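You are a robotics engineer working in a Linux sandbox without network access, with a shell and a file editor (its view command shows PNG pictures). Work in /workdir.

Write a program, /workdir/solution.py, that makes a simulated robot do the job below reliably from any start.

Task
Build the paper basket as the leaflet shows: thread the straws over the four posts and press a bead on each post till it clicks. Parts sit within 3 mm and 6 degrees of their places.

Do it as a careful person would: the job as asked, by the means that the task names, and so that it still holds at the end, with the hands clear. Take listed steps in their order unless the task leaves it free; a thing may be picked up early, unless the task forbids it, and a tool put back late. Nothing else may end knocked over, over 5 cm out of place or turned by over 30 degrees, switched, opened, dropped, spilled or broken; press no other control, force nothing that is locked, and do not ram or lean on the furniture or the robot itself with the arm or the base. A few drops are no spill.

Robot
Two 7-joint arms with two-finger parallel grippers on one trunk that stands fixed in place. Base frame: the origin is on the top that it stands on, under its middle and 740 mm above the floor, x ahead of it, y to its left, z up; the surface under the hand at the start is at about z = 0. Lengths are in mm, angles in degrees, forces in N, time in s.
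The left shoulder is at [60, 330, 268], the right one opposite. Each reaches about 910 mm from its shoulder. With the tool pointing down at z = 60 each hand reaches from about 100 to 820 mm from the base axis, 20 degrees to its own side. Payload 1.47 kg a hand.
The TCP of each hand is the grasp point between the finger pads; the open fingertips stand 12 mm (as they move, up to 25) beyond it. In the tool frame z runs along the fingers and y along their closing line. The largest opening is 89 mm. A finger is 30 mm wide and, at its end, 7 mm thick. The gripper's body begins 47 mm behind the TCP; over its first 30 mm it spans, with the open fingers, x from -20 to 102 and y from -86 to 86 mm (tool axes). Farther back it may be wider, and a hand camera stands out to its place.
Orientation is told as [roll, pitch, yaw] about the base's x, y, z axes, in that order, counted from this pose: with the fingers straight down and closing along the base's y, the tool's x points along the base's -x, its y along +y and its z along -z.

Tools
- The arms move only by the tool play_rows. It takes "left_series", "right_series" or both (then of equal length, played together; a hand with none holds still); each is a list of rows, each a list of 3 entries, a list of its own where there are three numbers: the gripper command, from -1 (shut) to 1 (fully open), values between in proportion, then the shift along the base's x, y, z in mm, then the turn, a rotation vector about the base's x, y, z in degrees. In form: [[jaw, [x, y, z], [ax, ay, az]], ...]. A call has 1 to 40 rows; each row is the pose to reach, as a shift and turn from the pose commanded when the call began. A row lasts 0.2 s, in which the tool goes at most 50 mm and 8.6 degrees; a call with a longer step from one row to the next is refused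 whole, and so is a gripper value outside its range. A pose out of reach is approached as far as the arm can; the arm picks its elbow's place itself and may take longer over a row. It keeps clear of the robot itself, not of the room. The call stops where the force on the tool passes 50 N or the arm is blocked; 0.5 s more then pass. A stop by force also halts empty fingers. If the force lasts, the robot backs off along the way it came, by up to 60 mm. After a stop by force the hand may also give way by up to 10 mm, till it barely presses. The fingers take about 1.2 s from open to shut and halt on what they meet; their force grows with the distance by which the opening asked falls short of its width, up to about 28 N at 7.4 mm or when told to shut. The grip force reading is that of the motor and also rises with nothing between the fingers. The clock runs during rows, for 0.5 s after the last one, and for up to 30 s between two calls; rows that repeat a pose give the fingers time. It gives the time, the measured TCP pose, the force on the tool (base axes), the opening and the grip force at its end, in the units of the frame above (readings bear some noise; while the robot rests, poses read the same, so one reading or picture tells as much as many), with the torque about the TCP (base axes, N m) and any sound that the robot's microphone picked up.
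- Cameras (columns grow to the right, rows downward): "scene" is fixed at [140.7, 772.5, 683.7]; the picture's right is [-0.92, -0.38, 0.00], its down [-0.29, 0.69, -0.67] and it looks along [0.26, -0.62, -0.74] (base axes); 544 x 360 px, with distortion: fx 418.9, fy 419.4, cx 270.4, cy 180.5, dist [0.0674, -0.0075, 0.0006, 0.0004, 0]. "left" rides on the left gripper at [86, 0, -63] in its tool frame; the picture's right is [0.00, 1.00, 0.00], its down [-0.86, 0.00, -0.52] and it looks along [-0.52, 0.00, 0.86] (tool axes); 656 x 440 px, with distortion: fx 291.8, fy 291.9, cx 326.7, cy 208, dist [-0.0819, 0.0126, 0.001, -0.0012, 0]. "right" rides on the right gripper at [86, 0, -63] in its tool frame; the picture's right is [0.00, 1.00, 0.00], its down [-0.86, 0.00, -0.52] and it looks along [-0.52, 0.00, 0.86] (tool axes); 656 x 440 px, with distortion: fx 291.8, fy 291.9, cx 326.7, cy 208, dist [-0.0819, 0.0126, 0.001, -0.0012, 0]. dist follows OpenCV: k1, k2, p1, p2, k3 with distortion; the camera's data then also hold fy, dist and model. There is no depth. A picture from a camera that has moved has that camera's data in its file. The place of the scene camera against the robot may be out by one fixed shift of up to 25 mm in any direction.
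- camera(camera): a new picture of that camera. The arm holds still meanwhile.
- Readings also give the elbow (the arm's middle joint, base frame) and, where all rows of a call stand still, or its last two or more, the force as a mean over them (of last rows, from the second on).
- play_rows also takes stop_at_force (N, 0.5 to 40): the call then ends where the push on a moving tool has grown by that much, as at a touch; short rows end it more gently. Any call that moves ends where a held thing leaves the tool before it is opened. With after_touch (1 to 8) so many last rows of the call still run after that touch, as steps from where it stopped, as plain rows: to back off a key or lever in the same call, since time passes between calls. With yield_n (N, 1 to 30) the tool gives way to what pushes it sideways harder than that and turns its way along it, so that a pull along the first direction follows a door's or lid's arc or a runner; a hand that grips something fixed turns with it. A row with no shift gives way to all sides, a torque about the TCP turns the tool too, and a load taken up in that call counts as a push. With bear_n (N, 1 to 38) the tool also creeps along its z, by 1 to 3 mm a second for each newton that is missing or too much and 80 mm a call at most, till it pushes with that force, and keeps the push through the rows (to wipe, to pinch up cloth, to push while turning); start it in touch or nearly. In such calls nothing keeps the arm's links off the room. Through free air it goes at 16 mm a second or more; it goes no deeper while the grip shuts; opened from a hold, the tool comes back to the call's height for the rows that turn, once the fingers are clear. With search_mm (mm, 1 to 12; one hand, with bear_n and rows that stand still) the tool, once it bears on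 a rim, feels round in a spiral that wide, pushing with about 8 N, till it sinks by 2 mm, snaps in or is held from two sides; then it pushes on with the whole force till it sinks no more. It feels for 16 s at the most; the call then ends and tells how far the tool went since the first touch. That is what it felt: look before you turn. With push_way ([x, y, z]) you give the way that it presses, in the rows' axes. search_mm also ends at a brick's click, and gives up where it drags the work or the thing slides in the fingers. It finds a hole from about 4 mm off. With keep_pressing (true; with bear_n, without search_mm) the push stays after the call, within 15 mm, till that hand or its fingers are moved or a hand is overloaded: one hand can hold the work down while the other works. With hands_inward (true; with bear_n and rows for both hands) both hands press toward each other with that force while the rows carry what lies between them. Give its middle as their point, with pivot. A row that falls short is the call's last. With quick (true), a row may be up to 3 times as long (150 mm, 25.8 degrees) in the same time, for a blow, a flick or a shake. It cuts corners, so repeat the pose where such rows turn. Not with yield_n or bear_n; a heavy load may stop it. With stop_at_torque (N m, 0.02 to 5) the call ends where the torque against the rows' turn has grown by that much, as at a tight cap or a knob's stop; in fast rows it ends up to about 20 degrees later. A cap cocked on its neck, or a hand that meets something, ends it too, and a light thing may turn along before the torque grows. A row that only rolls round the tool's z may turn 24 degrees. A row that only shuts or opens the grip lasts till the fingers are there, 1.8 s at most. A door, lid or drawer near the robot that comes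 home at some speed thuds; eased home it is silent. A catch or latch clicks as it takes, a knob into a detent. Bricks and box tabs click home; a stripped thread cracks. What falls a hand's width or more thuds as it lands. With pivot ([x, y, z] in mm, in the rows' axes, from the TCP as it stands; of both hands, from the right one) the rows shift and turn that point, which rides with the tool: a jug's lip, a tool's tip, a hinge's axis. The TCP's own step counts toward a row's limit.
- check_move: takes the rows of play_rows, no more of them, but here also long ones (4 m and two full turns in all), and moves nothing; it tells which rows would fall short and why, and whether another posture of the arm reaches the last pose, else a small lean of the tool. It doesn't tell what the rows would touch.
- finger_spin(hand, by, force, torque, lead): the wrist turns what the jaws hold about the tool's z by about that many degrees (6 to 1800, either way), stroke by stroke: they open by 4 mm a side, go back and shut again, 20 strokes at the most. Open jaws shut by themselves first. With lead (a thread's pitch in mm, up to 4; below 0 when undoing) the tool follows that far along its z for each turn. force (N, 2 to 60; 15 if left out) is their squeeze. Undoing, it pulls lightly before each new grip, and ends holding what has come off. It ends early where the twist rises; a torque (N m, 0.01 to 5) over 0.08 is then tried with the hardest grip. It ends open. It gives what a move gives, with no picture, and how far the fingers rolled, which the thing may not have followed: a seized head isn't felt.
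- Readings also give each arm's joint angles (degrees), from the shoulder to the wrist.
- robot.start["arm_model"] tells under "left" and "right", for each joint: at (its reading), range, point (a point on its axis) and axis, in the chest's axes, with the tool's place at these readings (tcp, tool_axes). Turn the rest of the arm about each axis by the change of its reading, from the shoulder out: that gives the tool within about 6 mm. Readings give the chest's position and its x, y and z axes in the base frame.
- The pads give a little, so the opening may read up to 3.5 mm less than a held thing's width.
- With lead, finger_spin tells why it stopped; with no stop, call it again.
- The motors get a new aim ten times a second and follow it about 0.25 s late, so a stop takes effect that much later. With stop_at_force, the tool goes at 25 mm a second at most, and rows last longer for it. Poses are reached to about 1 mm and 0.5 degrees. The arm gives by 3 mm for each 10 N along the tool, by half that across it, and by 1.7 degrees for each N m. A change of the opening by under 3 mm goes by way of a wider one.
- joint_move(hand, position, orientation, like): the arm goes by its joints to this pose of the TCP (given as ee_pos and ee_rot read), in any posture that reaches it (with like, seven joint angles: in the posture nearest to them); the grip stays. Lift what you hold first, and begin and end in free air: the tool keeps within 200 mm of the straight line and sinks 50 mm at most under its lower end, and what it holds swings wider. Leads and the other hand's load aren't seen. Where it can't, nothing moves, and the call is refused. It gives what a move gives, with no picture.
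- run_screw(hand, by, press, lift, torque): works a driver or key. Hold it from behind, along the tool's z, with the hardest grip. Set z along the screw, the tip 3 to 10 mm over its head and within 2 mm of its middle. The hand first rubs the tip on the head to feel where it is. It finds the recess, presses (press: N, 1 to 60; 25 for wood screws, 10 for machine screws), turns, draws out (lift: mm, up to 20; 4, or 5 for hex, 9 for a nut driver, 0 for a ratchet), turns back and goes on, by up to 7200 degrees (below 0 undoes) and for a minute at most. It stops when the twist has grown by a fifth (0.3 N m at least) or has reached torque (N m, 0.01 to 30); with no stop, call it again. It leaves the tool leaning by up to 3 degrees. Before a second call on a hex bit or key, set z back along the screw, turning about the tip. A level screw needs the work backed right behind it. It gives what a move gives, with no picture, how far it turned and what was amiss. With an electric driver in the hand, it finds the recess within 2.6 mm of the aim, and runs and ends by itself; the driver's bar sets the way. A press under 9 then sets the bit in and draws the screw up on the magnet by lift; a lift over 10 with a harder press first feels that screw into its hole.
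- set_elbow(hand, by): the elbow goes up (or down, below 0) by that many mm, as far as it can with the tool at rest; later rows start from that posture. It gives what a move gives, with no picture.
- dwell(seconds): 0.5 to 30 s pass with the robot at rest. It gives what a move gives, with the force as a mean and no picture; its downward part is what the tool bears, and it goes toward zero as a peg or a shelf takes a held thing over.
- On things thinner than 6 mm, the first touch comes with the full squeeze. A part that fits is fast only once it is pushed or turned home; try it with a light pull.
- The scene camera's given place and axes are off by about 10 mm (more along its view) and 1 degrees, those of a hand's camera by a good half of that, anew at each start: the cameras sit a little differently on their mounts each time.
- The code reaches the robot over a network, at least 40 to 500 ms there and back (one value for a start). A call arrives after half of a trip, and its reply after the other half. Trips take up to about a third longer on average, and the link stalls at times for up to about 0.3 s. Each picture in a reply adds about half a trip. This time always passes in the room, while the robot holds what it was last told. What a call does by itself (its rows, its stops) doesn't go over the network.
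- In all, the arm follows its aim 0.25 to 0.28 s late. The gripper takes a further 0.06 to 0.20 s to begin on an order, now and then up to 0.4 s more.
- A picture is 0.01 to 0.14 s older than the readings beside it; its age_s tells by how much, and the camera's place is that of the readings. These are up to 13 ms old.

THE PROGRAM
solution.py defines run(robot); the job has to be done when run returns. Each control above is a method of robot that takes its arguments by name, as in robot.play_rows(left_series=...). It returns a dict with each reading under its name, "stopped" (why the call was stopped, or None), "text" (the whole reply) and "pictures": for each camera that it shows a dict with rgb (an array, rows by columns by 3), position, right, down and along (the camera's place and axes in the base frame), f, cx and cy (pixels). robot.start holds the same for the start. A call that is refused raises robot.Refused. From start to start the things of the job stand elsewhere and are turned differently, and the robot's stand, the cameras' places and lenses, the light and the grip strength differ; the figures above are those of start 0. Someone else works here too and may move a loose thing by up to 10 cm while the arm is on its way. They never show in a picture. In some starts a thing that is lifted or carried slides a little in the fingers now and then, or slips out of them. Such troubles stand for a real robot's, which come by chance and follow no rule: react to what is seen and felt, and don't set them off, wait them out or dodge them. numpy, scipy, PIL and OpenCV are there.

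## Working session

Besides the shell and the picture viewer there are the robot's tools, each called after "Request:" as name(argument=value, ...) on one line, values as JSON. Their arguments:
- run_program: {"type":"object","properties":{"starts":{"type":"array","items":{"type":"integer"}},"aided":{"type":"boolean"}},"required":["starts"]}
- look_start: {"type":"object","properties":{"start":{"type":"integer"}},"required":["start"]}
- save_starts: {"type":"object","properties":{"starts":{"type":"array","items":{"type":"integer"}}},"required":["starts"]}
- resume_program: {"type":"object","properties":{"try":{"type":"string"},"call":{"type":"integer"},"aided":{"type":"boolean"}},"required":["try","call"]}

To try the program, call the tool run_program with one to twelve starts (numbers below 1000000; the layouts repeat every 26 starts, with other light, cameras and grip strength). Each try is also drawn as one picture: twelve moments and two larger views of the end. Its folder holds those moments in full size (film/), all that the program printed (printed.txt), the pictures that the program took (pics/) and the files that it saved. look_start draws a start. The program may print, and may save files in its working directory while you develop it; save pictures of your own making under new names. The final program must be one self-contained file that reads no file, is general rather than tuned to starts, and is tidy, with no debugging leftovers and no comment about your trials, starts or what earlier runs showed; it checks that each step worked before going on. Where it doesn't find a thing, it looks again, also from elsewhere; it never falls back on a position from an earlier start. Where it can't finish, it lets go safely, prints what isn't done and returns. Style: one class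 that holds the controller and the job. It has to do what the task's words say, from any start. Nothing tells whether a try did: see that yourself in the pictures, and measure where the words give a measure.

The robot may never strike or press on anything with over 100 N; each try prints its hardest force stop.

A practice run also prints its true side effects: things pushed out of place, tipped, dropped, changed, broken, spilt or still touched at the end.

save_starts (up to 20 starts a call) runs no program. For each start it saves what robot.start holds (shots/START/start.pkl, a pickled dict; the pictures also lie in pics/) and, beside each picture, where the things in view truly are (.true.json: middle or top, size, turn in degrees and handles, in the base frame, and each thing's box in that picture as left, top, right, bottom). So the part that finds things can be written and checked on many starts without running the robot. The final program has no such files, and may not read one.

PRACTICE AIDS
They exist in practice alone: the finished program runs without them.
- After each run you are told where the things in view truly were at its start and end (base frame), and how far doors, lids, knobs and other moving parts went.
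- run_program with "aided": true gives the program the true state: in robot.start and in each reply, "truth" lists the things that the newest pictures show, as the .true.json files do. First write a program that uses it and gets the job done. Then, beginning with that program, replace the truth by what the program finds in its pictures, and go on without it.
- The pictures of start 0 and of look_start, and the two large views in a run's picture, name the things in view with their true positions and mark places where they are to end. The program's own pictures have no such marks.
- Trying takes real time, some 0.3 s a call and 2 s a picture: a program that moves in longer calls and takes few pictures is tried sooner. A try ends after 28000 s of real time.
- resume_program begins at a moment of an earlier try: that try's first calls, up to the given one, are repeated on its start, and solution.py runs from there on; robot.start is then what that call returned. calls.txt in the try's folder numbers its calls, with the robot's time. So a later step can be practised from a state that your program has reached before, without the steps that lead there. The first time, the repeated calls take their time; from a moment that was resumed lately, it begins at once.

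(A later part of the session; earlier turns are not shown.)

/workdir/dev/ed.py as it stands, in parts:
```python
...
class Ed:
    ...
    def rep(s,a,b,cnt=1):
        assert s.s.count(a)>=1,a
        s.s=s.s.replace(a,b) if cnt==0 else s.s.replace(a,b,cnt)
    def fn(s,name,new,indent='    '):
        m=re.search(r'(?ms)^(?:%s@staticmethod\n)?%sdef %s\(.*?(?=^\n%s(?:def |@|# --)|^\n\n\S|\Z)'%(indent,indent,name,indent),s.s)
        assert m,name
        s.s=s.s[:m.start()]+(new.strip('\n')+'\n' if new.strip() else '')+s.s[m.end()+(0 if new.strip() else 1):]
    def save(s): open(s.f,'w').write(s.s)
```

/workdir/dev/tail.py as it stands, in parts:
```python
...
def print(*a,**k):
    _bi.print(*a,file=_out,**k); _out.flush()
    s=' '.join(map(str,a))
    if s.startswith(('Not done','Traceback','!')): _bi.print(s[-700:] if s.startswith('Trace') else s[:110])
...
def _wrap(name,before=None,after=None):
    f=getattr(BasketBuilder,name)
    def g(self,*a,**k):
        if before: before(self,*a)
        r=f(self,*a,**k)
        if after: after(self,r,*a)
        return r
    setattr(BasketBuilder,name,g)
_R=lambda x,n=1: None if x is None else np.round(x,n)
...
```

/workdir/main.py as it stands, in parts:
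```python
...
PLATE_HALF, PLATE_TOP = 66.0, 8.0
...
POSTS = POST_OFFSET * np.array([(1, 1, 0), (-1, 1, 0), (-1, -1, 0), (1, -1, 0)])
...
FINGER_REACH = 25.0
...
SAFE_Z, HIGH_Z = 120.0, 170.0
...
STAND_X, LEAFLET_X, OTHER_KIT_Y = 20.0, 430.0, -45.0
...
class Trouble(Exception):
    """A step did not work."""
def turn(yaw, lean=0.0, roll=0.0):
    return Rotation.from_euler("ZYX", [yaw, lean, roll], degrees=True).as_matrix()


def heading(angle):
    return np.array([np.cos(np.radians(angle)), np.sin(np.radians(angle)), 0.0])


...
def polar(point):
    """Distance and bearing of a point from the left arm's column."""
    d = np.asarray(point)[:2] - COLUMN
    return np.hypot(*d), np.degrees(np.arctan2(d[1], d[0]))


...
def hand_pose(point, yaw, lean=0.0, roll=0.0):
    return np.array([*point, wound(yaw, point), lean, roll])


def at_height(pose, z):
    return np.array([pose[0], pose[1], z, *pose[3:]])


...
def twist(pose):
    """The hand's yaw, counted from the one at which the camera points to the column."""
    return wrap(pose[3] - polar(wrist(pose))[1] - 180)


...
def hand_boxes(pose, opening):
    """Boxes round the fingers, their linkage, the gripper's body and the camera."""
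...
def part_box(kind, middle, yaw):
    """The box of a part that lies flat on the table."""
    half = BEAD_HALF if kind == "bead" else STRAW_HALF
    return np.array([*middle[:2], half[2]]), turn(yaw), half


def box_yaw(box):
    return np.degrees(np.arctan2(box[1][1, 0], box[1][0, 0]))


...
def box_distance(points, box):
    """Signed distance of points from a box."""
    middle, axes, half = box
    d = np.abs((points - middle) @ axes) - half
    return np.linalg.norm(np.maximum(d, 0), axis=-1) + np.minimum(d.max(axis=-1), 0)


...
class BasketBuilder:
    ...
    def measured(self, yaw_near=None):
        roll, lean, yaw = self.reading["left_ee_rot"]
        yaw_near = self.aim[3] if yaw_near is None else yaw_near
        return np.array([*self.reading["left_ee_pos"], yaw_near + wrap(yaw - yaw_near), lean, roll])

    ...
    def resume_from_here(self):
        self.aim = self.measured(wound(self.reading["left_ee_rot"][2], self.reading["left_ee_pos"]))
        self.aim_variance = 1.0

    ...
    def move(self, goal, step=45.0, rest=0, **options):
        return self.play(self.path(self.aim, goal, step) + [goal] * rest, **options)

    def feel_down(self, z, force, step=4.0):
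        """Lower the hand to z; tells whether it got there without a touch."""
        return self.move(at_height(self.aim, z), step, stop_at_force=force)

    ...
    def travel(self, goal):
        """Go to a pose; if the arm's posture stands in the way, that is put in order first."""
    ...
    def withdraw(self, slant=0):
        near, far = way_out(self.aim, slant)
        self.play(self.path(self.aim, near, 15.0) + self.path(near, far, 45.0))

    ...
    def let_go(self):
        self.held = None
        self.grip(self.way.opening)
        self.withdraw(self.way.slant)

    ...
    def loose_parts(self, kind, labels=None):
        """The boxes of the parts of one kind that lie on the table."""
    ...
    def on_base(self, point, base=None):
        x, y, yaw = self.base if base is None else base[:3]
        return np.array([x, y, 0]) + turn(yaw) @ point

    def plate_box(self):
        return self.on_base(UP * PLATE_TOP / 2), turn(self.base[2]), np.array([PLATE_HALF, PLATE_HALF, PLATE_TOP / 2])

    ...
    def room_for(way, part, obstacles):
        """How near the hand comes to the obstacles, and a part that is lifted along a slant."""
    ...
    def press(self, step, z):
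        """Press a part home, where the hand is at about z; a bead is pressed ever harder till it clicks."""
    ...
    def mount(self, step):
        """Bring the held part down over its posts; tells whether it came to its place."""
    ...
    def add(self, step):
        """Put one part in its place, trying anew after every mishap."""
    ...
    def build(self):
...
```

```bash
cd /workdir; sed -n 830,1230p main.py
```

```text
    def free_spots(self):
        """Ways to lay the held part down so that it can be gripped upright, the nearest first."""
        bead, start = self.held.kind == "bead", self.aim
        room = cv2.distanceTransform((cv2.medianBlur(self.map, 5) == TABLE).astype(np.uint8), cv2.DIST_L2, 3)
        room[(self.cells[..., 0] > LEAFLET_X - 15) | (self.cells[..., 1] < OTHER_KIT_Y + 15)] = 0
        along = np.linspace(-2, 2, 17)[:, None] * (0 if bead else 62)
        rolls = (40, -40) if not bead and self.gripped_sideways() and abs(self.held.place[3]) < 20 else (0,)
        spots = []
        for radius, bearing in product(UPRIGHT_RADIUS + np.arange(25, 140, 15), range(-80, 65, 5)):
            point = COLUMN + radius * heading(bearing)[:2]
            for yaw in start[3] + np.arange(-160, 181, 20):
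                cells = np.clip(point + along * heading(yaw)[:2] - MAP_ORIGIN, 0, np.subtract(MAP_SIZE, 1)).astype(int)
                gaps = room[tuple(cells.T)]
                if gaps[4:-4].min() > 16:
                    gap = gaps.min() if self.held.unsure else gaps[4:-4].min()
                    cost = np.linalg.norm(point - start[:2]) + abs(wound(yaw, point) - start[3]) + 10 * max(0, 34 - gap)
                    spots.append((cost, point, yaw))
        for (_, point, yaw), roll in product(sorted(spots, key=lambda spot: spot[0])[:1500], rolls):
            way = SimpleNamespace(pose=self.resting_pose(point, yaw, roll), opening=self.way.opening, slant=0)
            if suits_arm(way.pose) and (twist(start) * twist(way.pose) > 0 or start[4] < 16):
                part = part_box(self.held.kind, point, yaw)
                again = SimpleNamespace(pose=self.grip_pose(part, yaw, 0, 0), opening=way.opening + 12, slant=0)
                obstacles = self.obstacles(part)
                if suits_arm(again.pose) and min(self.room_for(hand, part, obstacles) for hand in (way, again)) > 5:
                    yield way

    def lay_down(self):
        """Put the held part on a free spot of the table; one that has tipped over is set right on the way."""
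        way = next(filter(self.in_reach, islice(self.free_spots(), 40)), None)
        if way is None:
            raise Trouble("there is no free spot on the table")
        level = max(SAFE_Z, self.aim[2], self.aim[2] + POST_TOP + 12 - lowest(self.held_box(self.aim)))
        if level > self.aim[2] + 5:
            self.move(at_height(self.aim, level))
        self.travel(at_height(way.pose, level))
        self.way, self.left_at = way, self.held_box(way.pose)[0][:2]
        for step in (8.0, 2.0):
            if self.aim[2] > way.pose[2] + 4:
                self.feel_down(way.pose[2] - 3, 3, step)
        self.regrip_yaw = way.pose[3] + (90 if self.gripped_sideways() else 45 * self.held.unsure)
        self.let_go()
        self.chart(self.look())

    # ------------------------------------------------------------------ measuring in the fingers

    @staticmethod
    def place_in_hand(view, numbers):
        """Origin and axes of a part that has this place in the hand."""
        return view.pose[:3] + view.axes @ numbers[:3], view.axes @ turn(numbers[4], numbers[3]) @ TOOL_DOWN

    @staticmethod
    def straw_outline(view, numbers):
        """The rims of the holes (without the arc through which the near one shows the ground), and the sides."""
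        top, dark = UP * (STRAW_HALF[2] - 0.1), (-0.8, -0.8, -0.8)
        ahead, aside = heading(0), heading(90)
        pieces = [circle(top + POST_OFFSET * ahead, HOLE_RADIUS, np.arange(0, 360, 20), dark),
                  circle(top - POST_OFFSET * ahead, HOLE_RADIUS, np.arange(-120, 121, 10), dark)]
        pieces += [(np.linspace(-61, -24, 10)[:, None] * ahead + s * STRAW_HALF[1] * aside + 1.5 * UP, ahead, s * aside, (0, 0, 0))
                   for s in (-1, 1)]
        return outline(*pieces)

    def spot_holes(self, view):
        """Pixels of the held straw's far and near hole: the darkest round spots along its top."""
        along = np.arange(-105.0, 85.0, 0.5)
        line = UP * (self.held.place[2] - STRAW_HALF[2]) + along[:, None] * heading(0)
        spots = np.concatenate([circle(0, radius, np.arange(0, 360, 30))[0] for radius in (1.5, 3.9)])
        pixels = self.project(view, view.pose[:3] + (line[:, None] + spots) @ view.axes.T)
        shade = sample(view.image.sum(axis=2), pixels) + 0.03
        score = np.log(np.percentile(shade[:, 12:], 15, axis=1) / np.percentile(shade[:, :12], 70, axis=1))
        score *= (sample(view.labels, pixels[:, 12:], cv2.INTER_NEAREST) == LABEL[self.held.kind]).mean(axis=1)
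        score = np.convolve(score, np.ones(3) / 3, "same")
        return [pixels[np.where(side, score, -9).argmax()].mean(axis=0) for side in (along < -18, along > 18)]

    def measure_straw(self, view):
        """The held straw's place in the hand, or None; its depth is taken as gripped unless it shows to have slid."""
        guess = self.held.place
        spotted = self.spot_holes(view)
        holes = UP * STRAW_HALF[2] + np.outer([POST_OFFSET, -POST_OFFSET], heading(0))

        def misses(n):
            origin, axes = self.place_in_hand(view, n)
            return [*(self.project(view, origin + holes @ axes.T) - spotted).ravel(), *(n - guess) / [50, 0.2, 0.2, 20, 0.2]]

        numbers = least_squares(misses, guess).x
        for slide in (0.02, 0.5):
            numbers, good, total = self.fit([view], numbers, self.straw_outline, self.place_in_hand, (4, 2.5, 2),
                                            lambda n: (n - guess) / [20, 1, slide, 10, 1])
            if abs(numbers[3]) < 1 or self.held.felt:
                break
        return numbers if good > 0.55 * total else None

    def bead_outline(self, view, numbers):
        """The two arcs of a held bead's silhouette that stand against the table, which is much the bluer."""
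        origin, axes = self.place_in_hand(view, numbers)
        edge = outline(bead_edge(np.zeros(3), (self.camera_pose(view)[0] - origin) @ axes, (0, 0, -1)), slack=2.5)
        return edge[np.abs(edge[:, 0, 1]) < 6]

    def hole_contrast(self, view, numbers):
        """How much darker than its surround the place of the held bead's upper hole shows."""
        origin, axes = self.place_in_hand(view, numbers)
        spots = np.array([circle(UP * z, radius, np.arange(0, 360, 20))[0] for radius, z in ((1.0, 6.6), (5.3, BEAD_HALF[2]))])
        hole, ring = sample(view.image.sum(axis=2), self.project(view, origin + spots @ axes.T)) + 0.03
        return np.log(np.percentile(ring, 20) / np.median(hole))

    def measure_bead(self, view):
        """The held bead's place in the hand, or None; its depth is taken as gripped or felt."""
        guess = self.held.place
        numbers, good, total = self.fit([view], guess, self.bead_outline, self.place_in_hand, (24, 12, 5, 3),
                                        lambda n: (n - guess) / [20, 2, 0.01, 0.01, 0.01])
        tilted = [numbers + [0, 0, 0, pitch, 0] for pitch in (0, -45, -90)]
        contrasts = [self.hole_contrast(view, place) for place in tilted]
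        return tilted[np.argmax(contrasts)] if good > 0.6 * total and max(contrasts) > -0.2 else None

    # ------------------------------------------------------------------ mounting

    @staticmethod
    def hand_for(place, yaw, numbers):
        """The hand's pose that brings the held part, level, to a place."""
        pose = hand_pose(place, yaw + numbers[4], -numbers[3])
        pose[:3] -= tool_axes(pose) @ numbers[:3]
        return pose

    def hover(self, step):
        """The hand's pose for measuring a part together with its posts, and its yaw against the base.

        A bead is held just outside the basket, where the camera sees it against the bare table.
        """
        if step.kind == "bead":
            own_yaw = 180.0 * (step.middle[0] < 0)
            point = self.on_base(step.middle * [1.6, 0.4, 0])
        else:
            point = self.on_base(step.middle * 0.74)
            own_yaw = min(step.yaw, step.yaw + 180, key=lambda own: self.strain(point, self.base[2] + own))
        return hand_pose((*point[:2], SAFE_Z), self.base[2] + own_yaw), own_yaw

    def strain(self, point, yaw):
        yaw = wound(yaw, point)
        return max(abs(yaw - polar(point)[1] + 180), 115) + abs(yaw - self.aim[3]) / 20

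    def press(self, step, z):
        """Press a part home, where the hand is at about z; a bead is pressed ever harder till it clicks."""
        if step.kind != "bead":
            return not self.feel_down(z - 4, 5) and abs(self.measured()[2] - z) < 3.5
        for force in (3, 6, 10, 14):
            self.feel_down(z - 2.5 - 0.3 * force, force, 1.5)
            if self.clicked or not -5 < self.measured()[2] - z < 4:
                break
        return self.clicked

    def mount(self, step):
        """Bring the held part down over its posts; tells whether it came to its place."""
        share = 0.7
        for nudge in (0, 0, 1.3, -1.3):
            pose, own_yaw = self.hover(step)
            self.travel(pose)
            view = self.look()
            if not self.locate_base(view, self.base, share):
                self.find_base()
                share = 0.5
                if polar(self.base)[0] < UPRIGHT_RADIUS + POST_OFFSET:
                    raise Trouble("the base stands too near the arm")
                continue
            numbers = self.measure_bead(view) if step.kind == "bead" else self.measure_straw(view)
            if numbers is None:
                self.held.unsure = True
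                break
            if abs(numbers[3]) > 12 or abs(numbers[0]) > 22:
                self.held.place = numbers
                break
            seat = self.hand_for(self.on_base(step.middle), self.base[2] + own_yaw, numbers + [nudge, 0, 0, 0, 0])
            tips = seat[2] + POST_TOP - step.middle[2] + step.half[2]
            self.move(at_height(seat, max(SAFE_Z, tips + 10)), 20.0)
            if step.kind == "bead":
                if self.press(step, seat[2]) or (self.reading["stopped"] and self.measured()[2] < tips - 9):
                    return True
            elif self.feel_down(tips - 14, 3, 2.0) and self.press(step, seat[2]):
                return True
            lower = self.measured()[2] - tips + 0.5
            if abs(lower) < 9:
                self.held.place[:3] = numbers[:3] + UP * lower * (abs(lower) > 1.2)
                self.held.felt = True
        self.move(at_height(self.aim, HIGH_Z))
        return False

    def colour_share(self, view, step):
        """How much of the top of a part's place shows the part's colour; of a straw, the worse half counts."""
        if step.kind == "bead":
            patches = [circle(0, 5.0, np.arange(0, 360, 20))[0]]
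        else:
            patches = [np.array([(end * along, across, 0) for along in range(12, 45, 4) for across in (-2.5, 2.5)]) for end in (-1, 1)]
        shares = []
        for patch in patches:
            points = step.middle + UP * step.half[2] + patch @ turn(step.yaw).T
            points = points[self.shown(view, points, self.base, [])]
            pixels = self.project(view, self.on_base(np.zeros(3)) + points @ turn(self.base[2]).T)
            if len(points) > 5:
                shares.append(np.mean(sample(view.labels, pixels[None], cv2.INTER_NEAREST) == LABEL[step.kind]))
        return min(shares, default=0.0)

    def confirm(self, step):
        """Whether a part that was just let go shows in its place, and a bead has clicked."""
        view = self.look()
        self.placed.append(step)
        located = self.locate_base(view, self.base)
        self.placed.pop()
        return located and self.colour_share(view, step) > 0.4 and (step.kind != "bead" or self.clicked)

    # ------------------------------------------------------------------ putting things right

    def draw_base_out(self):
        """If the base stands too near the arm's column, draw it outward by its farthest post."""
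        radius, bearing = polar(self.base)
        lack = UPRIGHT_RADIUS + POST_OFFSET - radius
        if lack <= 0:
            return
        post = max((self.on_base(post) for post in POSTS), key=lambda place: polar(place)[0])
        self.way = SimpleNamespace(opening=32.0, slant=0)
        self.opening = self.way.opening
        self.travel(hand_pose((*post[:2], SAFE_Z), bearing - 180))
        if self.feel_down(POST_TOP - 11 + FINGER_REACH, 4):
            self.grip(0.0)
            self.move(self.aim + [*(lack + 15) * heading(bearing), 0, 0, 0], 5.0, stop_at_force=10)
        self.let_go()
        self.find_base()

    def look_round(self):
        radius, bearing = polar(self.base)
        views = []
        for yaw in bearing - np.arange(40, 321, 70):
            self.travel(hand_pose((*(self.base[:2] - 15 * heading(yaw)[:2]), HIGH_Z), yaw))
            views.append(self.look())
            self.chart(views[-1])
        return views

    def spot_stray(self, kind, views):
        """The box of a part that lies on or against the basket, or None: the space that all views show in its colour."""
        grid = np.moveaxis(np.mgrid[-150:151:3, -150:151:3, -15:136:3], 0, -1) + self.on_base(np.zeros(3))
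        pixels = [self.project(view, grid.reshape(len(grid), -1, 3)) for view in views]
        inside = [self.in_picture(view, at).reshape(grid.shape[:3]) for view, at in zip(views, pixels)]
        coloured = [(sample(view.labels, at, cv2.INTER_NEAREST) == LABEL[kind]).reshape(grid.shape[:3]) for view, at in zip(views, pixels)]
        solid = np.sum(coloured, axis=0) >= 2
        points, score = grid[solid], 0
        alike = self.placed_boxes(steps=[step for step in self.placed if step.kind == kind])
        for view, in_view, shows in zip(views, inside, coloured):
            eye = self.camera_pose(view)[0]
            plain = in_view[solid] & ~hidden(points, eye, view.hand + self.placed_boxes() + self.post_boxes())
            telling = ~hidden(2 * points - eye, eye, alike, 2.5)
            score = score + plain * np.where(shows[solid], telling, -2)
        solid[solid] = score >= 2
        groups, count = ndimage.label(ndimage.binary_dilation(solid, iterations=2))
        half = BEAD_HALF if kind == "bead" else STRAW_HALF
        plate = self.plate_box()
        for points in sorted((grid[solid & (groups == group + 1)] for group in range(count)), key=len, reverse=True):
            if 27 * len(points) < 2 * half.prod() or box_distance(points * [1, 1, 0], plate).min() > 3:
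                continue
            middle = points.mean(axis=0)
            if kind == "bead":
                return middle, np.eye(3), half
            axis = np.linalg.eigh(np.cov(points.T))[1][:, 2]
            middle += axis * np.mean(np.percentile((points - middle) @ axis, [1, 99]))
            return middle, turn(np.degrees(np.arctan2(axis[1], axis[0])), -np.degrees(np.arcsin(axis[2]))), half
        return None

    def on_posts(self, part, step):
        """Whether a part hangs on the posts of a step."""
        middle, axes, half = self.placed_boxes(steps=[step])[0]
        offset = np.abs((part[0] - middle) @ axes)
        if step.kind == "bead":
            return np.hypot(*offset[:2]) < 7 and offset[2] < 20
        return offset[0] < 12 and offset[1] + POST_OFFSET * abs(part[1][:, 0] @ axes[:, 1]) < 5 and abs(part[1][2, 0]) < 0.2

    def tamp(self, step):
        """Press a part that hangs on its posts home with the shut fingers; tells whether it is home."""
        top = self.on_base(step.middle + UP * (step.half[2] + FINGER_REACH))
        self.opening = 0.0
        self.travel(hand_pose((*top[:2], HIGH_Z), self.hover(step)[0][3]))
        self.move(at_height(self.aim, SAFE_Z))
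        home = self.press(step, top[2])
        self.withdraw()
        self.opening = self.way.opening
        return home

    def rake(self, place):
        """Draw a bead that lies inside the basket to the middle, under the tips of the shut fingers."""
        offset = turn(self.base[2]) @ np.clip((place - self.on_base(place * UP)) @ turn(self.base[2]), -26, 26)
        self.opening = 0.0
        self.travel(hand_pose((*(self.base[:2] + offset[:2]), SAFE_Z), self.base[2]))
        self.feel_down(PLATE_TOP + FINGER_REACH + 8, 2)
        self.move(self.aim - [*offset[:2], 0, 0, 0, 0], 4.0, stop_at_force=10)
        self.withdraw()
        self.opening = self.way.opening

    def put_right(self, step):
        """Look the basket and the table over and clear a stray part away; tells whether the step's part is in its place.

        A bead that does not click is upside down; it is taken off and laid down twice with a leaning hand.
        """
        self.move(at_height(self.aim, max(self.aim[2], HIGH_Z)))
        self.find_base()
        self.draw_base_out()
        part = self.spot_stray(step.kind, self.look_round())
        if part is not None:
            hangs = self.on_posts(part, step)
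            if hangs and self.tamp(step):
                return True
            upside_down = hangs and step.kind == "bead"
            if upside_down:
                part = self.placed_boxes(steps=[step])[0]
            way = self.choose_grip(step.kind, part)
            if step.kind == "bead" and way.cost > 30 and np.abs((part[0] - self.plate_box()[0]) @ turn(self.base[2])).max() < 42:
                self.rake(part[0])
                raise Trouble("a bead lies in the basket")
            self.opening = way.opening
            self.travel(at_height(way_out(way.pose, way.slant)[1], HIGH_Z))
            self.take(step.kind, part, way)
            if upside_down:
                self.held.place[3] = -90
            self.lay_down()
        self.survey(-90)
        return False

    # ------------------------------------------------------------------ the job

    def add(self, step):
        """Put one part in its place, trying anew after every mishap."""
        self.clicked, self.left_at, self.regrip_yaw, self.missed = False, None, None, []
        mishap = None
        for _ in range(25):
            try:
                if self.held:
                    self.lay_down()
                if mishap and self.put_right(step):
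                    return
                mishap = None
                self.fetch(step.kind, self.hover(step)[0])
                if self.mount(step):
                    self.let_go()
                    if self.confirm(step):
                        return
                    raise Trouble(f"a {step.kind} part does not show in its place")
            except (Trouble, self.robot.Refused) as trouble:
                mishap = trouble
        raise Trouble(mishap or f"a {step.kind} part does not go over its posts")

    def clear_away(self):
        """End with the hand empty and away from the basket."""
        for _ in range(2):
            try:
                if self.held:
                    self.lay_down()
                self.travel(hand_pose(HOME, -90))
                return
            except (Trouble, self.robot.Refused):
                if self.held:
                    self.held = None
                    self.feel_down(FINGER_REACH + TIP_GAP, 3)
                    self.let_go()

    def build(self):
        steps = leaflet_steps()
        try:
            self.park_right_arm()
            self.opening = self.way.opening
            if not any(self.calibrate() for _ in range(3)):
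                raise Trouble("the base was not found")
            self.draw_base_out()
            for step in steps:
                self.add(step)
                self.placed.append(step)
        except (Trouble, self.robot.Refused) as trouble:
            print(f"Not done: {trouble}. Still to be mounted: {', '.join(step.kind for step in steps[len(self.placed):])}.")
        self.clear_away()


def run(robot):
    BasketBuilder(robot).build()
```

```bash
cd /workdir; cat dev/ed.py dev/mk.sh dev/tail.py dev/x4.py; cat dev/lg.py; ls runs | tail -20
```

```text
import re
class Ed:
    def __init__(s,f='/workdir/main.py'): s.f=f; s.s=open(f).read()
    def rep(s,a,b,cnt=1):
        assert s.s.count(a)>=1,a
        s.s=s.s.replace(a,b) if cnt==0 else s.s.replace(a,b,cnt)
    def fn(s,name,new,indent='    '):
        m=re.search(r'(?ms)^(?:%s@staticmethod\n)?%sdef %s\(.*?(?=^\n%s(?:def |@|# --)|^\n\n\S|\Z)'%(indent,indent,name,indent),s.s)
        assert m,name
        s.s=s.s[:m.start()]+(new.strip('\n')+'\n' if new.strip() else '')+s.s[m.end()+(0 if new.strip() else 1):]
    def save(s): open(s.f,'w').write(s.s)
cat /workdir/main.py /workdir/dev/tail.py $@ > /workdir/solution.py


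# ---- development only
import pickle as _pk, traceback as _tb, builtins as _bi
np.set_printoptions(suppress=True,linewidth=200)
_out=open('log.txt','w')
def print(*a,**k):
    _bi.print(*a,file=_out,**k); _out.flush()
    s=' '.join(map(str,a))
    if s.startswith(('Not done','Traceback','!')): _bi.print(s[-700:] if s.startswith('Trace') else s[:110])
class _Rec:
    def __init__(s,r): s.r=r; s.seen=[]; s.start=r.start; s.Refused=r.Refused; s.log=[('start',{},s.strip(r.start))]; s.hook=None
    @staticmethod
    def strip(rep):
        rep=dict(rep); rep['pictures']={c:{k:v for k,v in p.items() if k!='rgb'} for c,p in rep.get('pictures',{}).items()}; return rep
    def news(s,rep):
        out=[]; rd=[e[2] for e in s.log if 'left_ee_pos' in e[2]][-1]
        r,l,y=rd['left_ee_rot']; ax=turn(y,l,r)@TOOL_DOWN
        first=not s.seen
        for t in list(s.start.get('truth',[]) if first else [])+list(rep.get('truth',[])):
            c=np.array(t.get('centre',[0,0,0]),float); h=(c-rd['left_ee_pos'])@ax
            if np.linalg.norm(h-[0,0,20])<30 and rd['left_opening']<20: out.append('HELD %s tilt %s'%(h.round(1),t.get('tilt'))); continue
            if not any(n==t['name'] and np.linalg.norm(c-p)<2.5 for n,p in s.seen):
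                s.seen.append((t['name'],c))
                if not first and c[1]>-30: out.append('%s %s y%s t%s'%(t['name'],c,t.get('yaw'),t.get('tilt')))
        return out or ''
    def __getattr__(s,n):
        def f(**kw):
            rep=(s.hook(n,kw) if s.hook else None) or getattr(s.r,n)(**kw); s.log.append((n,kw,s.strip(rep))); 
            if n=='play_rows' and 'left_series' in kw or n not in('play_rows','camera','check_move'):
                extra=[l.replace('the force on the tool changed by as much as was asked; the commanded pose now lies on the row\'s line, as far along as the tool got','touch').replace('; the commanded pose is now the measured one','')[:160] for l in rep['text'].split('\n') if not l.startswith(('stops so far','left_','right_','chest','clock','left joints','right joints'))]
                print('      .%d t%.0f'%(len(s.log)-1,rep['clock']),rep['left_ee_pos'],rep['left_ee_rot'],'Fz',rep['left_wrist_force'][2],'op',rep['left_opening'],*['%s=%s'%(k[-5:],v) for k,v in kw.items() if 'series' not in k and k!='like'],extra or '')
            elif n=='camera': print('      .%d pic %d'%(len(s.log)-1,sum(e[0]=='camera' for e in s.log)),s.news(rep))
            elif n=='check_move' and 'short' in rep['text']: print('      .%d'%(len(s.log)-1),rep['text'][:100])
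            return rep
        return f
def _wrap(name,before=None,after=None):
    f=getattr(BasketBuilder,name)
    def g(self,*a,**k):
        if before: before(self,*a)
        r=f(self,*a,**k)
        if after: after(self,r,*a)
        return r
    setattr(BasketBuilder,name,g)
_R=lambda x,n=1: None if x is None else np.round(x,n)
_now=[0]
_cnt={}
def _tinit(s,*a):
    Exception.__init__(s,*a); k=(_now[0],str(a)); _cnt[k]=_cnt.get(k,0)+1; print(('! ' if _cnt[k]<3 and 'slipped' not in k[1] or 'slipped' in k[1] and SHOW_SLIP else '# ')+'part %d:'%_now[0],*a)
SHOW_SLIP=True
Trouble.__init__=_tinit
def _part(b,step): _now[0]=len(b.placed); print('part',len(b.placed))
_wrap('add',_part)
_wrap('calibrate',None,lambda b,r: print('calibration',_R(np.r_[b.base if b.base is not None else [0,0,0],b.mount_error],2),r))
def _fit(b,r,views,guess,of,*a): b.shares=getattr(b,'shares',[])+['%d/%d'%r[1:]+('@%.0f'%r[0][3] if len(guess)==5 else '')]
_wrap('fit',None,_fit)
def _clr(b,*a): b.shares=[]
_wrap('locate_base',_clr,lambda b,r,*a: print('  base',r,_R(b.base),*b.shares))
for _n in ('measure_bead','measure_straw'): _wrap(_n,_clr,lambda b,r,v: print('  in hand',_R(b.held.place),_R(r),*b.shares))
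_wrap('take',lambda b,k,p,w: print('  take',k,_R(p[0]),_R(box_yaw(p)),'grip',_R(w.pose),'shift',w.shift,'op',w.opening,'slant',w.slant,'cost',_R(w.cost)))
_PAL=np.array([[0,0,0],[170,170,170],[230,170,90],[90,140,190],[255,0,255],[255,60,0],[50,50,50],[200,60,120],[180,180,0],[0,220,240]],np.uint8)
def _map(b,k,p,w):
    if w.cost>8 and w.pose[4]==0: cv2.imwrite('map_%d.png'%len(b.robot.log),_PAL[b.map][::-1,::-1])
_wrap('take',_map)
_wrap('lay_down',lambda b: print('  LAY DOWN',_R(b.held.place),b.held.width))
_wrap('reset_posture',lambda b: print('  posture',b.reading['left_joint angles']),lambda b,r: print('  posture now',b.reading['left_joint angles']))
_wrap('press',None,lambda b,r,s,z: print('  pressed',r,_R(b.measured()[2]-z)))
_wrap('mount',None,lambda b,r,s: r or print('# part %d: not mounted'%_now[0]))
_wrap('colour_share',None,lambda b,r,*a: print('  share',_R(r,2)))
_wrap('spot_stray',None,lambda b,r,*a: print('  stray',r and (_R(r[0]),_R(box_yaw(r)),_R(np.degrees(np.arcsin(r[1][2,0]))))))
_run=run
def _main(rec): _run(rec)
def run(robot):
    rec=_Rec(robot)
    try: _main(rec)
    except Exception: print(_tb.format_exc())
    finally: _pk.dump(rec.log,open('log.pkl','wb'))
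import re as _re
def resumed(rec,run,n,survey=True):
    log=_pk.load(open('/workdir/runs/%s/log.pkl'%run,'rb')); now=rec.start
    rec.start=log[0][2]; b=BasketBuilder(rec); rec.start=now
    L=[l for l in open('/workdir/runs/%s/log.txt'%run) if l.startswith('calibration')][-1]
    cal=np.array([float(x) for x in _re.findall(r'-?\d+\.?\d*',L)])
    b.base,b.mount_error=cal[:3],cal[3:]; b.reading=now; b.opening=26.0; b.resume_from_here(); b.placed=leaflet_steps()[:n]
    b.find_base()
    if survey: b.survey(-90)
    return b
def truth(b,name):
    rep=b.robot.camera(camera='left')
    return [(t['centre'],t['yaw'],t.get('tilt')) for t in rep['truth'] if name in t['name']]
# drop parts on purpose at random poses over the basket or the table
P_DROP={'bead':0.45,'straw':0.3}; MAXD=6; OVER=0.75
def _main(rec):
    b=BasketBuilder(rec); rng=np.random.default_rng(int(abs(rec.start['left_ee_pos'][0]*1000+rec.start['left_ee_pos'][1]*10))+SEED)
    st=SimpleNamespace(n=0,last=-1)
    mount=b.mount
    def m(step):
        bead=step.kind=='bead'
        if st.n<MAXD and st.last!=len(b.placed) and rng.random()<P_DROP['bead' if bead else 'straw']:
            st.n+=1; st.last=len(b.placed)
            p=b.base[:2]+rng.uniform(-1,1,2)*(42 if bead else 65) if rng.random()<OVER else np.array([rng.uniform(270,420),rng.choice([70,420])+rng.uniform(-40,40)])
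            if polar(p)[0]<215: p=COLUMN+215*heading(polar(p)[1])[:2]
            b.travel(hand_pose((*p,SAFE_Z),polar(p)[1]-180+rng.uniform(-120,120)))
            z=[0,0,0]; rec.r.play_rows(left_series=[[-0.3,z,z]]*2); rec.r.dwell(seconds=1)
            print('! part %d: DROP'%len(b.placed)); b.grip(0.0)
        return mount(step)
    b.mount=m
    b.build()
SEED=0
SHOW_SLIP=False
import sys,glob,re
run=glob.glob('/workdir/runs/%s'%sys.argv[1])[0]; a,b=int(sys.argv[2]),int(sys.argv[3]); full=len(sys.argv)>4
part=-1
for l in open(run+'/log.txt'):
    l=l.rstrip()
    if l.startswith('part '): part=int(l.split()[1])
    if not a<=part<=b: continue
    if not full:
        if re.match(r'\s+\.\d+ t',l) and "['" not in l: continue
        if re.match(r'\s+\.\d+ pic \d+\s*$',l): continue
        if l.startswith('  base True'): continue
    l=re.sub(r'\s+',' ',re.sub(r"'stops so far[^']*',? ?",'',l)).replace('(left hand)','').replace('stopped in row','row').replace('[ ','[').replace('wooden ','')
    print(l[:230])
018_start26
018_start27
019_start28
019_start29
019_start30
019_start31
019_start32
019_start33
019_start34
019_start35
019_start36
019_start37
019_start38
019_start39
020_start39
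020_start40
020_start41
020_start42
020_start43
020_start44
```

```bash
cd /workdir; cp main.py dev/main_v5.py; cd dev; cat > e30.py <<'EOF'
from ed import Ed
e=Ed()
e.rep('''def straws_in(cells):''','''def beads_in(cells):
    """Middle and yaw of each bead in a patch of map cells of their colour."""
    for count in range(1, len(POSTS) + 1):
        _, owners, middles = cv2.kmeans(cells.astype(np.float32), count, None, (cv2.TERM_CRITERIA_MAX_ITER, 20, 0), 5,
                                        cv2.KMEANS_PP_CENTERS)
        sizes = np.bincount(owners.ravel(), minlength=count)
        if 190 < sizes.min() and sizes.max() < 520 and np.linalg.norm(cells - middles[owners.ravel()], axis=1).max() < 16.5:
            return [(middle, 0.0) for middle in middles if middle[0] < LEAFLET_X + 70 and middle[1] > OTHER_KIT_Y]
    return []


def straws_in(cells):''')
e.rep('''    """Middle and yaw of each whole straw among the map cells of one colour."""''','''    """Middle and yaw of each whole straw in a patch of map cells of one colour."""''')
e.rep('''        found = []
        for group in range(1, count):
            area = stats[group, cv2.CC_STAT_AREA]
            if area < 150:
                continue
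            cells = self.cells[groups == group]
            x, y = cells.mean(axis=0)
            if kind != "bead":
                found += straws_in(cells)
            elif 190 < area < 520 and stats[group, 2:4].max() < 31 and x < LEAFLET_X + 70 and y > OTHER_KIT_Y:
                found.append(((x, y), 0.0))
        return [part_box(kind, middle, yaw) for middle, yaw in found if middle[0] > STAND_X]
''','''        patches = [self.cells[groups == group] for group in range(1, count) if stats[group, cv2.CC_STAT_AREA] > 150]
        parts_in = beads_in if kind == "bead" else straws_in
        return [part_box(kind, middle, yaw) for patch in patches for middle, yaw in parts_in(patch) if middle[0] > STAND_X]
''')
e.rep('''        for step in (8.0, 2.0):
            if self.aim[2] > way.pose[2] + 4:
                self.feel_down(way.pose[2] - 3, 3, step)
''','''        self.touch_down(way.pose[2])
''')
e.rep('''    def route(self, start, goal):''','''    def touch_down(self, z):
        """Lower the hand till it touches, slowly near the height z where it should; tells whether it touched there."""
        self.feel_down(z + 7, 3, 8.0)
        return not self.feel_down(z - 3, 3, 1.5) and self.aim[2] < z + 6

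    def pressing(self):
        return self.reading["left_wrist_force"][2] > 3

    def route(self, start, goal):''')
e.rep('''            gain = self.aim_variance / (self.aim_variance + noise)
''','''            gain = 0.0 if self.pressing() else self.aim_variance / (self.aim_variance + noise)
''')
e.rep('''                if self.press(step, seat[2]) or (self.reading["stopped"] and self.measured()[2] < tips - 9):
                    return True
''','''                if self.press(step, seat[2]) or ((self.reading["stopped"] or self.pressing()) and self.measured()[2] < tips - 9):
                    return True
''')
e.rep('''                    room = self.room_for(way, part, obstacles)
                    way.cost = cost + 8 * max(0, 3 - room) + 13 - play
                    ways.append(way)
                    if room > 3:
''','''                    way.room = self.room_for(way, part, obstacles)
                    way.cost = cost + 8 * max(0, 3 - way.room) + 13 - play
                    ways.append(way)
                    if way.room > 3:
''')
e.rep('''            self.let_go()
            raise Trouble(f"the fingers missed a {kind} part")
''','''            self.let_go()
            if way.room < 1.5 and middle[2] < PLATE_TOP + 2 * half[2]:
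                self.rake(kind, part)
            raise Trouble(f"the fingers missed a {kind} part")
''')
e.fn('rake','''
    def rake(self, kind, part):
        """Draw a part that the fingers cannot get round to where there is more room, under their shut tips."""
        middle, _, half = part
        yaw = self.base[2] if kind == "bead" else box_yaw(part)
        obstacles = self.obstacles(part)
        obstacles = obstacles[obstacles[:, 2] > middle[2]]

        def room(boxes, shift=0):
            return min(box_distance(obstacles - shift, box).min() for box in boxes)

        shifts = [turn(yaw) @ (heading(angle) * (half + 15)) for angle in range(0, 360, 45)]
        shift = max(shifts, key=lambda shift: sum(room([part], share * shift) for share in (0.2, 0.5, 1)))
        poses = [hand_pose(middle + turn(yaw) @ [x, y, half[2] + FINGER_REACH], yaw + quarter)
                 for x, y, quarter in product((0, -9, 9), (0, -9, 9), range(0, 360, 90))]
        pose = max(filter(suits_arm, poses), default=None,
                   key=lambda pose: min(room(hand_boxes(pose, 0)), 2) - np.linalg.norm(pose[:2] - middle[:2]) / 10)
        if pose is not None:
            self.opening = 0.0
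            self.travel(at_height(pose, SAFE_Z))
            if self.touch_down(pose[2]):
                self.move(self.aim + [*shift, 0, 0, 0], 5.0, bear_n=3)
                self.resume_from_here()
            self.withdraw()
            self.opening = self.way.opening
''')
e.rep('''            if step.kind == "bead" and way.cost > 30 and np.abs((part[0] - self.plate_box()[0]) @ turn(self.base[2])).max() < 42:
                self.rake(part[0])
                raise Trouble("a bead lies in the basket")
''','')
e.save()
EOF
python3 e30.py; cd ..; python3 -c "import main"; grep -n "def obstacles" -A14 main.py | head -5
cat > dev/x5.py <<'EOF'
# let parts go at awkward places: a straw along the plate's edge or along another straw, a bead in a corner of the basket
def _main(rec):
    b=BasketBuilder(rec); rng=np.random.default_rng(int(abs(rec.start['left_ee_pos'][0]*1000+rec.start['left_ee_pos'][1]*10)))
    done=set(); mount=b.mount
    def drop(p,yaw,z):
        yaw=min((yaw,yaw+180),key=lambda y:abs(twist(hand_pose((*p,0),y))))
        b.travel(hand_pose((*p,SAFE_Z),yaw)); b.feel_down(z,3,8.0)
        o=[0,0,0]; rec.r.play_rows(left_series=[[-0.55,o,o]]*2); rec.r.dwell(seconds=1)
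        b.opening=20.0; b.held=None; b.withdraw(); b.left_at=np.array(p)
        print('! part %d: DROP'%len(b.placed),_R(p)); raise Trouble('dropped')
    def m(step):
        n=len(b.placed)
        if n not in done:
            done.add(n)
            if n in (1,6):
                sides=[(b.on_base(73.5*heading(a))[:2],b.base[2]+a+90) for a in (0,90,180,270)]
                p,yaw=max(sides,key=lambda s:polar(s[0])[0]) if n==6 else sorted(sides,key=lambda s:polar(s[0])[0])[2]
                drop(p,yaw,FINGER_REACH+PLATE_TOP+3 if n==1 else FINGER_REACH+PLATE_TOP+8)
            if n==3:
                o=max(b.loose_parts('teal')+b.loose_parts('purple'),key=lambda p:polar(p[0])[0])
                drop((o[0]+14.5*o[1][:,1])[:2],box_yaw(o),FINGER_REACH+14)
            if n in (10,12):
                c=POSTS[rng.integers(4)]*0.66
                drop(b.on_base(c)[:2],b.base[2],FINGER_REACH+66)
        return mount(step)
    b.mount=m
    b.build()
_wrap('rake',lambda b,k,p: print('! RAKE',k,_R(p[0])))
EOF
sh dev/mk.sh dev/x5.py
```

```text
681:    def obstacles(self, own):
682-        """Points on everything round a box that is to be gripped; foreign things count as tall."""
683-        near = np.linalg.norm(self.cells - own[0][:2], axis=-1) < 190
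684-        points = []
685-        for mask, size, height in ((self.map > TABLE, 3, 11.0), (self.map == OTHER, 9, 45.0)):
```

Request:
run_program(starts=[45,46,47], aided=true)

```text
start 45: the program ran to its end; ended at 2881 s after 1210 calls; force stops 0; side effects: none; picture: runs/021_start45/film.png
truly, at the start (base frame, mm): basket base middle [358.0, 243.0, 38.0], turned -92.0 degrees; blue straw middle [316.0, 82.0, 6.0], turned -89.0 degrees; blue straw middle [273.0, 453.0, 6.0], turned -92.0 degrees; black straw middle [371.0, 449.0, 6.0], turned -91.0 degrees; black straw middle [138.0, 146.0, 6.0], turned -82.0 degrees; purple straw middle [164.0, 364.0, 6.0], turned -72.0 degrees; purple straw middle [421.0, 82.0, 6.0], turned -96.0 degrees; black straw middle [225.0, 77.0, 6.0], turned -81.0 degrees; black straw middle [337.0, 454.0, 6.0], turned -94.0 degrees; teal straw middle [417.0, 399.0, 6.0], turned -96.0 degrees; teal straw middle [365.0, 87.0, 6.0], turned -105.0 degrees; wooden bead middle [342.0, 351.0, 8.0], turned 27.0 degrees; wooden bead middle [242.0, 323.0, 8.0], turned -17.0 degrees; wooden bead middle [200.0, 226.0, 8.0], turned -6.0 degrees; wooden bead middle [164.0, 237.0, 8.0], turned 10.0 degrees; bearing block middle [408.0, -90.0, 14.0], turned -96.0 degrees
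truly, at the end (base frame, mm): basket base middle [323.0, 231.0, 38.0], turned -118.0 degrees; blue straw middle [367.0, 208.0, 14.0], turned -118.0 degrees; blue straw middle [279.0, 254.0, 14.0], turned -118.0 degrees; black straw middle [347.0, 276.0, 25.0], turned -28.0 degrees; black straw middle [300.0, 187.0, 25.0], turned -28.0 degrees; purple straw middle [280.0, 255.0, 36.0], turned -118.0 degrees; purple straw middle [367.0, 208.0, 36.0], turned -118.0 degrees; black straw middle [348.0, 276.0, 47.0], turned 152.0 degrees; black straw middle [300.0, 187.0, 47.0], turned -28.0 degrees; teal straw middle [280.0, 255.0, 58.0], turned -118.0 degrees; teal straw middle [368.0, 208.0, 58.0], turned -118.0 degrees; wooden bead middle [354.0, 250.0, 17.0], turned 121.0 degrees; wooden bead middle [235.0, 327.0, 8.0], turned -27.0 degrees; wooden bead middle [190.0, 230.0, 8.0], turned -15.0 degrees; wooden bead middle [164.0, 237.0, 8.0], turned 10.0 degrees; leaflet middle [589.0, 248.0, 133.0], turned -101.0 degrees
! part 1: DROP [355.2 169.6]
! part 1: dropped
! RAKE blue [356.2 170.1   5.6]
! part 1: the fingers missed a blue part
! RAKE blue [333.8 160.6   4.1]
! part 1: the fingers missed a blue part
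! RAKE blue [289.2 153.1   4.4]
! part 3: DROP [405.9  85.2]
! part 3: dropped
! RAKE black [405.6  83.1   5.5]
! part 3: the fingers missed a black part
! RAKE black [404.8  72.2   5.5]
! part 3: the fingers missed a black part
! RAKE black [399.9  53.3   5.5]
! part 4: a purple part is not where it was
! part 6: DROP [372.8 185.6]
! part 6: dropped
! RAKE black [371.5 185.1   2.5]
! part 6: the fingers missed a black part
! RAKE black [372.5 185.9   2.3]
! part 6: the fingers missed a black part
! RAKE black [377.6 181.1   3.3]
! RAKE black [376.2 181.8   3.4]
! RAKE black [383.5 179.2   3.2]
! RAKE black [383.4 179.6   2.9]
! RAKE black [381.5 180.1   1.5]
! RAKE black [384.4 179.9   5.5]
! part 7: the fingers missed a black part
! part 10: DROP [335.3 188.1]
! part 10: dropped
! RAKE bead [370.3 249.2  13.4]
! part 10: the fingers missed a bead part
! RAKE bead [369.3 248.5  11.9]
! part 10: the fingers missed a bead part
! RAKE bead [362.8 248.5  10.2]
! RAKE bead [363.8 248.4  10.2]
! RAKE bead [364.1 248.   10.1]
! RAKE bead [364.2 247.6  10.4]
! RAKE bead [364.9 247.1  10.6]
! RAKE bead [365.5 246.7  10.4]
! RAKE bead [364.  248.7  10. ]
! RAKE bead [364.9 248.6  10. ]
! RAKE bead [366.7 251.9  10.4]
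! RAKE bead [366.1 250.6  10.3]
! RAKE bead [359.3 254.6  10.4]
! RAKE bead [359.1 254.   10.6]
! RAKE bead [359.6 254.   11. ]
! RAKE bead [359.7 254.2  10.2]
! RAKE bead [359.9 254.4  10.4]
! RAKE bead [361.  254.9  11.1]
! RAKE bead [361.6 255.2  11.1]
! RAKE bead [355.8 258.4  10.9]
! RAKE bead [354.  253.4  12. ]
! RAKE bead [354.5 253.9  11.3]
! RAKE bead [355.2 253.   12.1]
! RAKE bead [355.8 253.   11.4]
! part 10: the fingers missed a bead part
Not done: the fingers missed a bead part. Still to be mounted: bead, bead, bead, bead.

start 46: the program ran to its end; ended at 1940 s after 877 calls; force stops 3, the hardest at 50 N; side effects: none; picture: runs/021_start46/film.png
truly, at the start (base frame, mm): basket base middle [339.0, 229.0, 38.0], turned -79.0 degrees; blue straw middle [311.0, 72.0, 6.0], turned -86.0 degrees; blue straw middle [178.0, 292.0, 6.0], turned -80.0 degrees; black straw middle [364.0, 422.0, 6.0], turned -87.0 degrees; black straw middle [178.0, 36.0, 6.0], turned -69.0 degrees; purple straw middle [258.0, 394.0, 6.0], turned -89.0 degrees; purple straw middle [402.0, 46.0, 6.0], turned -95.0 degrees; black straw middle [251.0, 65.0, 6.0], turned -100.0 degrees; black straw middle [295.0, 424.0, 6.0], turned -83.0 degrees; teal straw middle [405.0, 411.0, 6.0], turned -88.0 degrees; teal straw middle [354.0, 69.0, 6.0], turned -83.0 degrees; wooden bead middle [224.0, 340.0, 8.0], turned 13.0 degrees; wooden bead middle [229.0, 267.0, 8.0], turned -6.0 degrees; wooden bead middle [232.0, 205.0, 8.0], turned 1.0 degrees; wooden bead middle [206.0, 153.0, 8.0], turned 2.0 degrees; bearing block middle [473.0, -85.0, 14.0], turned -83.0 degrees
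truly, at the end (base frame, mm): basket base middle [370.0, 222.0, 38.0], turned -68.0 degrees; blue straw middle [417.0, 241.0, 14.0], turned -68.0 degrees; blue straw middle [325.0, 202.0, 14.0], turned -68.0 degrees; black straw middle [352.0, 267.0, 25.0], turned 22.0 degrees; black straw middle [390.0, 176.0, 25.0], turned 22.0 degrees; purple straw middle [325.0, 203.0, 36.0], turned -67.0 degrees; purple straw middle [416.0, 241.0, 36.0], turned -68.0 degrees; black straw middle [389.0, 176.0, 47.0], turned 22.0 degrees; black straw middle [352.0, 268.0, 47.0], turned 23.0 degrees; teal straw middle [417.0, 241.0, 58.0], turned 112.0 degrees; teal straw middle [324.0, 202.0, 58.0], turned -67.0 degrees; wooden bead middle [343.0, 156.0, 71.0], turned -3.0 degrees; wooden bead middle [305.0, 249.0, 71.0], turned 158.0 degrees; wooden bead middle [398.0, 287.0, 71.0], turned -156.0 degrees; wooden bead middle [436.0, 194.0, 71.0], turned -68.0 degrees; leaflet middle [586.0, 198.0, 133.0], turned -93.0 degrees
! part 1: DROP [354.7 156.1]
! part 1: dropped
! RAKE blue [358.  155.2   4.2]
! part 1: the fingers missed a blue part
! RAKE blue [336.7 140.5   5.5]
! part 1: the fingers missed a blue part
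! RAKE blue [343.2 141.8   5.5]
! RAKE blue [355.4 144.    5.5]
! RAKE blue [384.  143.2   5.1]
! part 3: DROP [388.   49.2]
! part 3: dropped
! RAKE black [387.1  45.6   5.5]
! part 3: the fingers missed a black part
! RAKE black [389.2  18.6   5.5]
! part 3: the fingers missed a black part
! part 6: DROP [437.3 252.3]
! part 6: dropped
! RAKE black [436.1 250.8   1.4]
! part 6: the fingers missed a black part
! RAKE black [444.7 253.9   5.5]
! part 6: the fingers missed a black part
! part 10: DROP [325.  240.3]
! part 10: dropped
! part 12: DROP [409.7 204.1]
! part 12: dropped
! RAKE bead [409.8 207.6  11.7]
! part 12: the fingers missed a bead part
! part 12: a bead part does not show in its place

start 47: the program ran to its end; ended at 1632 s after 719 calls; force stops 4, the hardest at 50 N; side effects: none; picture: runs/021_start47/film.png
truly, at the start (base frame, mm): basket base middle [351.0, 246.0, 38.0], turned -83.0 degrees; blue straw middle [313.0, 85.0, 6.0], turned -94.0 degrees; blue straw middle [265.0, 418.0, 6.0], turned -87.0 degrees; black straw middle [359.0, 404.0, 6.0], turned -87.0 degrees; black straw middle [160.0, 54.0, 6.0], turned -127.0 degrees; purple straw middle [161.0, 295.0, 6.0], turned -72.0 degrees; purple straw middle [407.0, 84.0, 6.0], turned -86.0 degrees; black straw middle [245.0, 32.0, 6.0], turned -78.0 degrees; black straw middle [324.0, 456.0, 6.0], turned -88.0 degrees; teal straw middle [409.0, 414.0, 6.0], turned -106.0 degrees; teal straw middle [359.0, 74.0, 6.0], turned -100.0 degrees; wooden bead middle [221.0, 309.0, 8.0], turned -15.0 degrees; wooden bead middle [307.0, 352.0, 8.0], turned -29.0 degrees; wooden bead middle [243.0, 240.0, 8.0], turned 26.0 degrees; wooden bead middle [250.0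, 157.0, 8.0], turned 9.0 degrees; bearing block middle [473.0, -85.0, 14.0], turned -83.0 degrees
truly, at the end (base frame, mm): basket base middle [356.0, 243.0, 38.0], turned -83.0 degrees; blue straw middle [405.0, 249.0, 14.0], turned -83.0 degrees; blue straw middle [307.0, 237.0, 14.0], turned -83.0 degrees; black straw middle [349.0, 292.0, 25.0], turned 7.0 degrees; black straw middle [363.0, 193.0, 25.0], turned -173.0 degrees; purple straw middle [307.0, 238.0, 36.0], turned -83.0 degrees; purple straw middle [406.0, 249.0, 36.0], turned -83.0 degrees; black straw middle [363.0, 194.0, 47.0], turned 7.0 degrees; black straw middle [350.0, 292.0, 47.0], turned 7.0 degrees; teal straw middle [405.0, 249.0, 58.0], turned -83.0 degrees; teal straw middle [307.0, 238.0, 58.0], turned -83.0 degrees; wooden bead middle [313.0, 187.0, 71.0], turned -174.0 degrees; wooden bead middle [399.0, 299.0, 71.0], turned -171.0 degrees; wooden bead middle [300.0, 287.0, 71.0], turned 8.0 degrees; wooden bead middle [412.0, 200.0, 71.0], turned -172.0 degrees; leaflet middle [595.0, 242.0, 133.0], turned -101.0 degrees
! part 1: DROP [359.9 173.2]
! part 1: dropped
! RAKE blue [362.  174.1   5.4]
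! part 1: the fingers missed a blue part
! RAKE blue [362.3 173.8   5.3]
! part 1: the fingers missed a blue part
! RAKE blue [378.4 171.9   3.5]
! part 3: DROP [392.6  84.5]
! part 3: dropped
! RAKE black [393.2  82.2   5.5]
! part 3: the fingers missed a black part
! RAKE black [392.9  82.7   5.5]
! part 3: the fingers missed a black part
! RAKE black [398.4  55.6   5.5]
! part 6: DROP [427.8 254.1]
! part 6: dropped
! RAKE black [426.8 253.    1.1]
! part 6: the fingers missed a black part
! RAKE black [432.1 253.    5.5]
! part 6: the fingers missed a black part
! part 10: DROP [389.5 215.8]
! part 10: dropped
! RAKE bead [392.  218.2  12.6]
! part 10: the fingers missed a bead part
! RAKE bead [382.8 229.8  13.8]
! part 10: the fingers missed a bead part
! part 12: DROP [390.8 215.6]
! part 12: dropped
```

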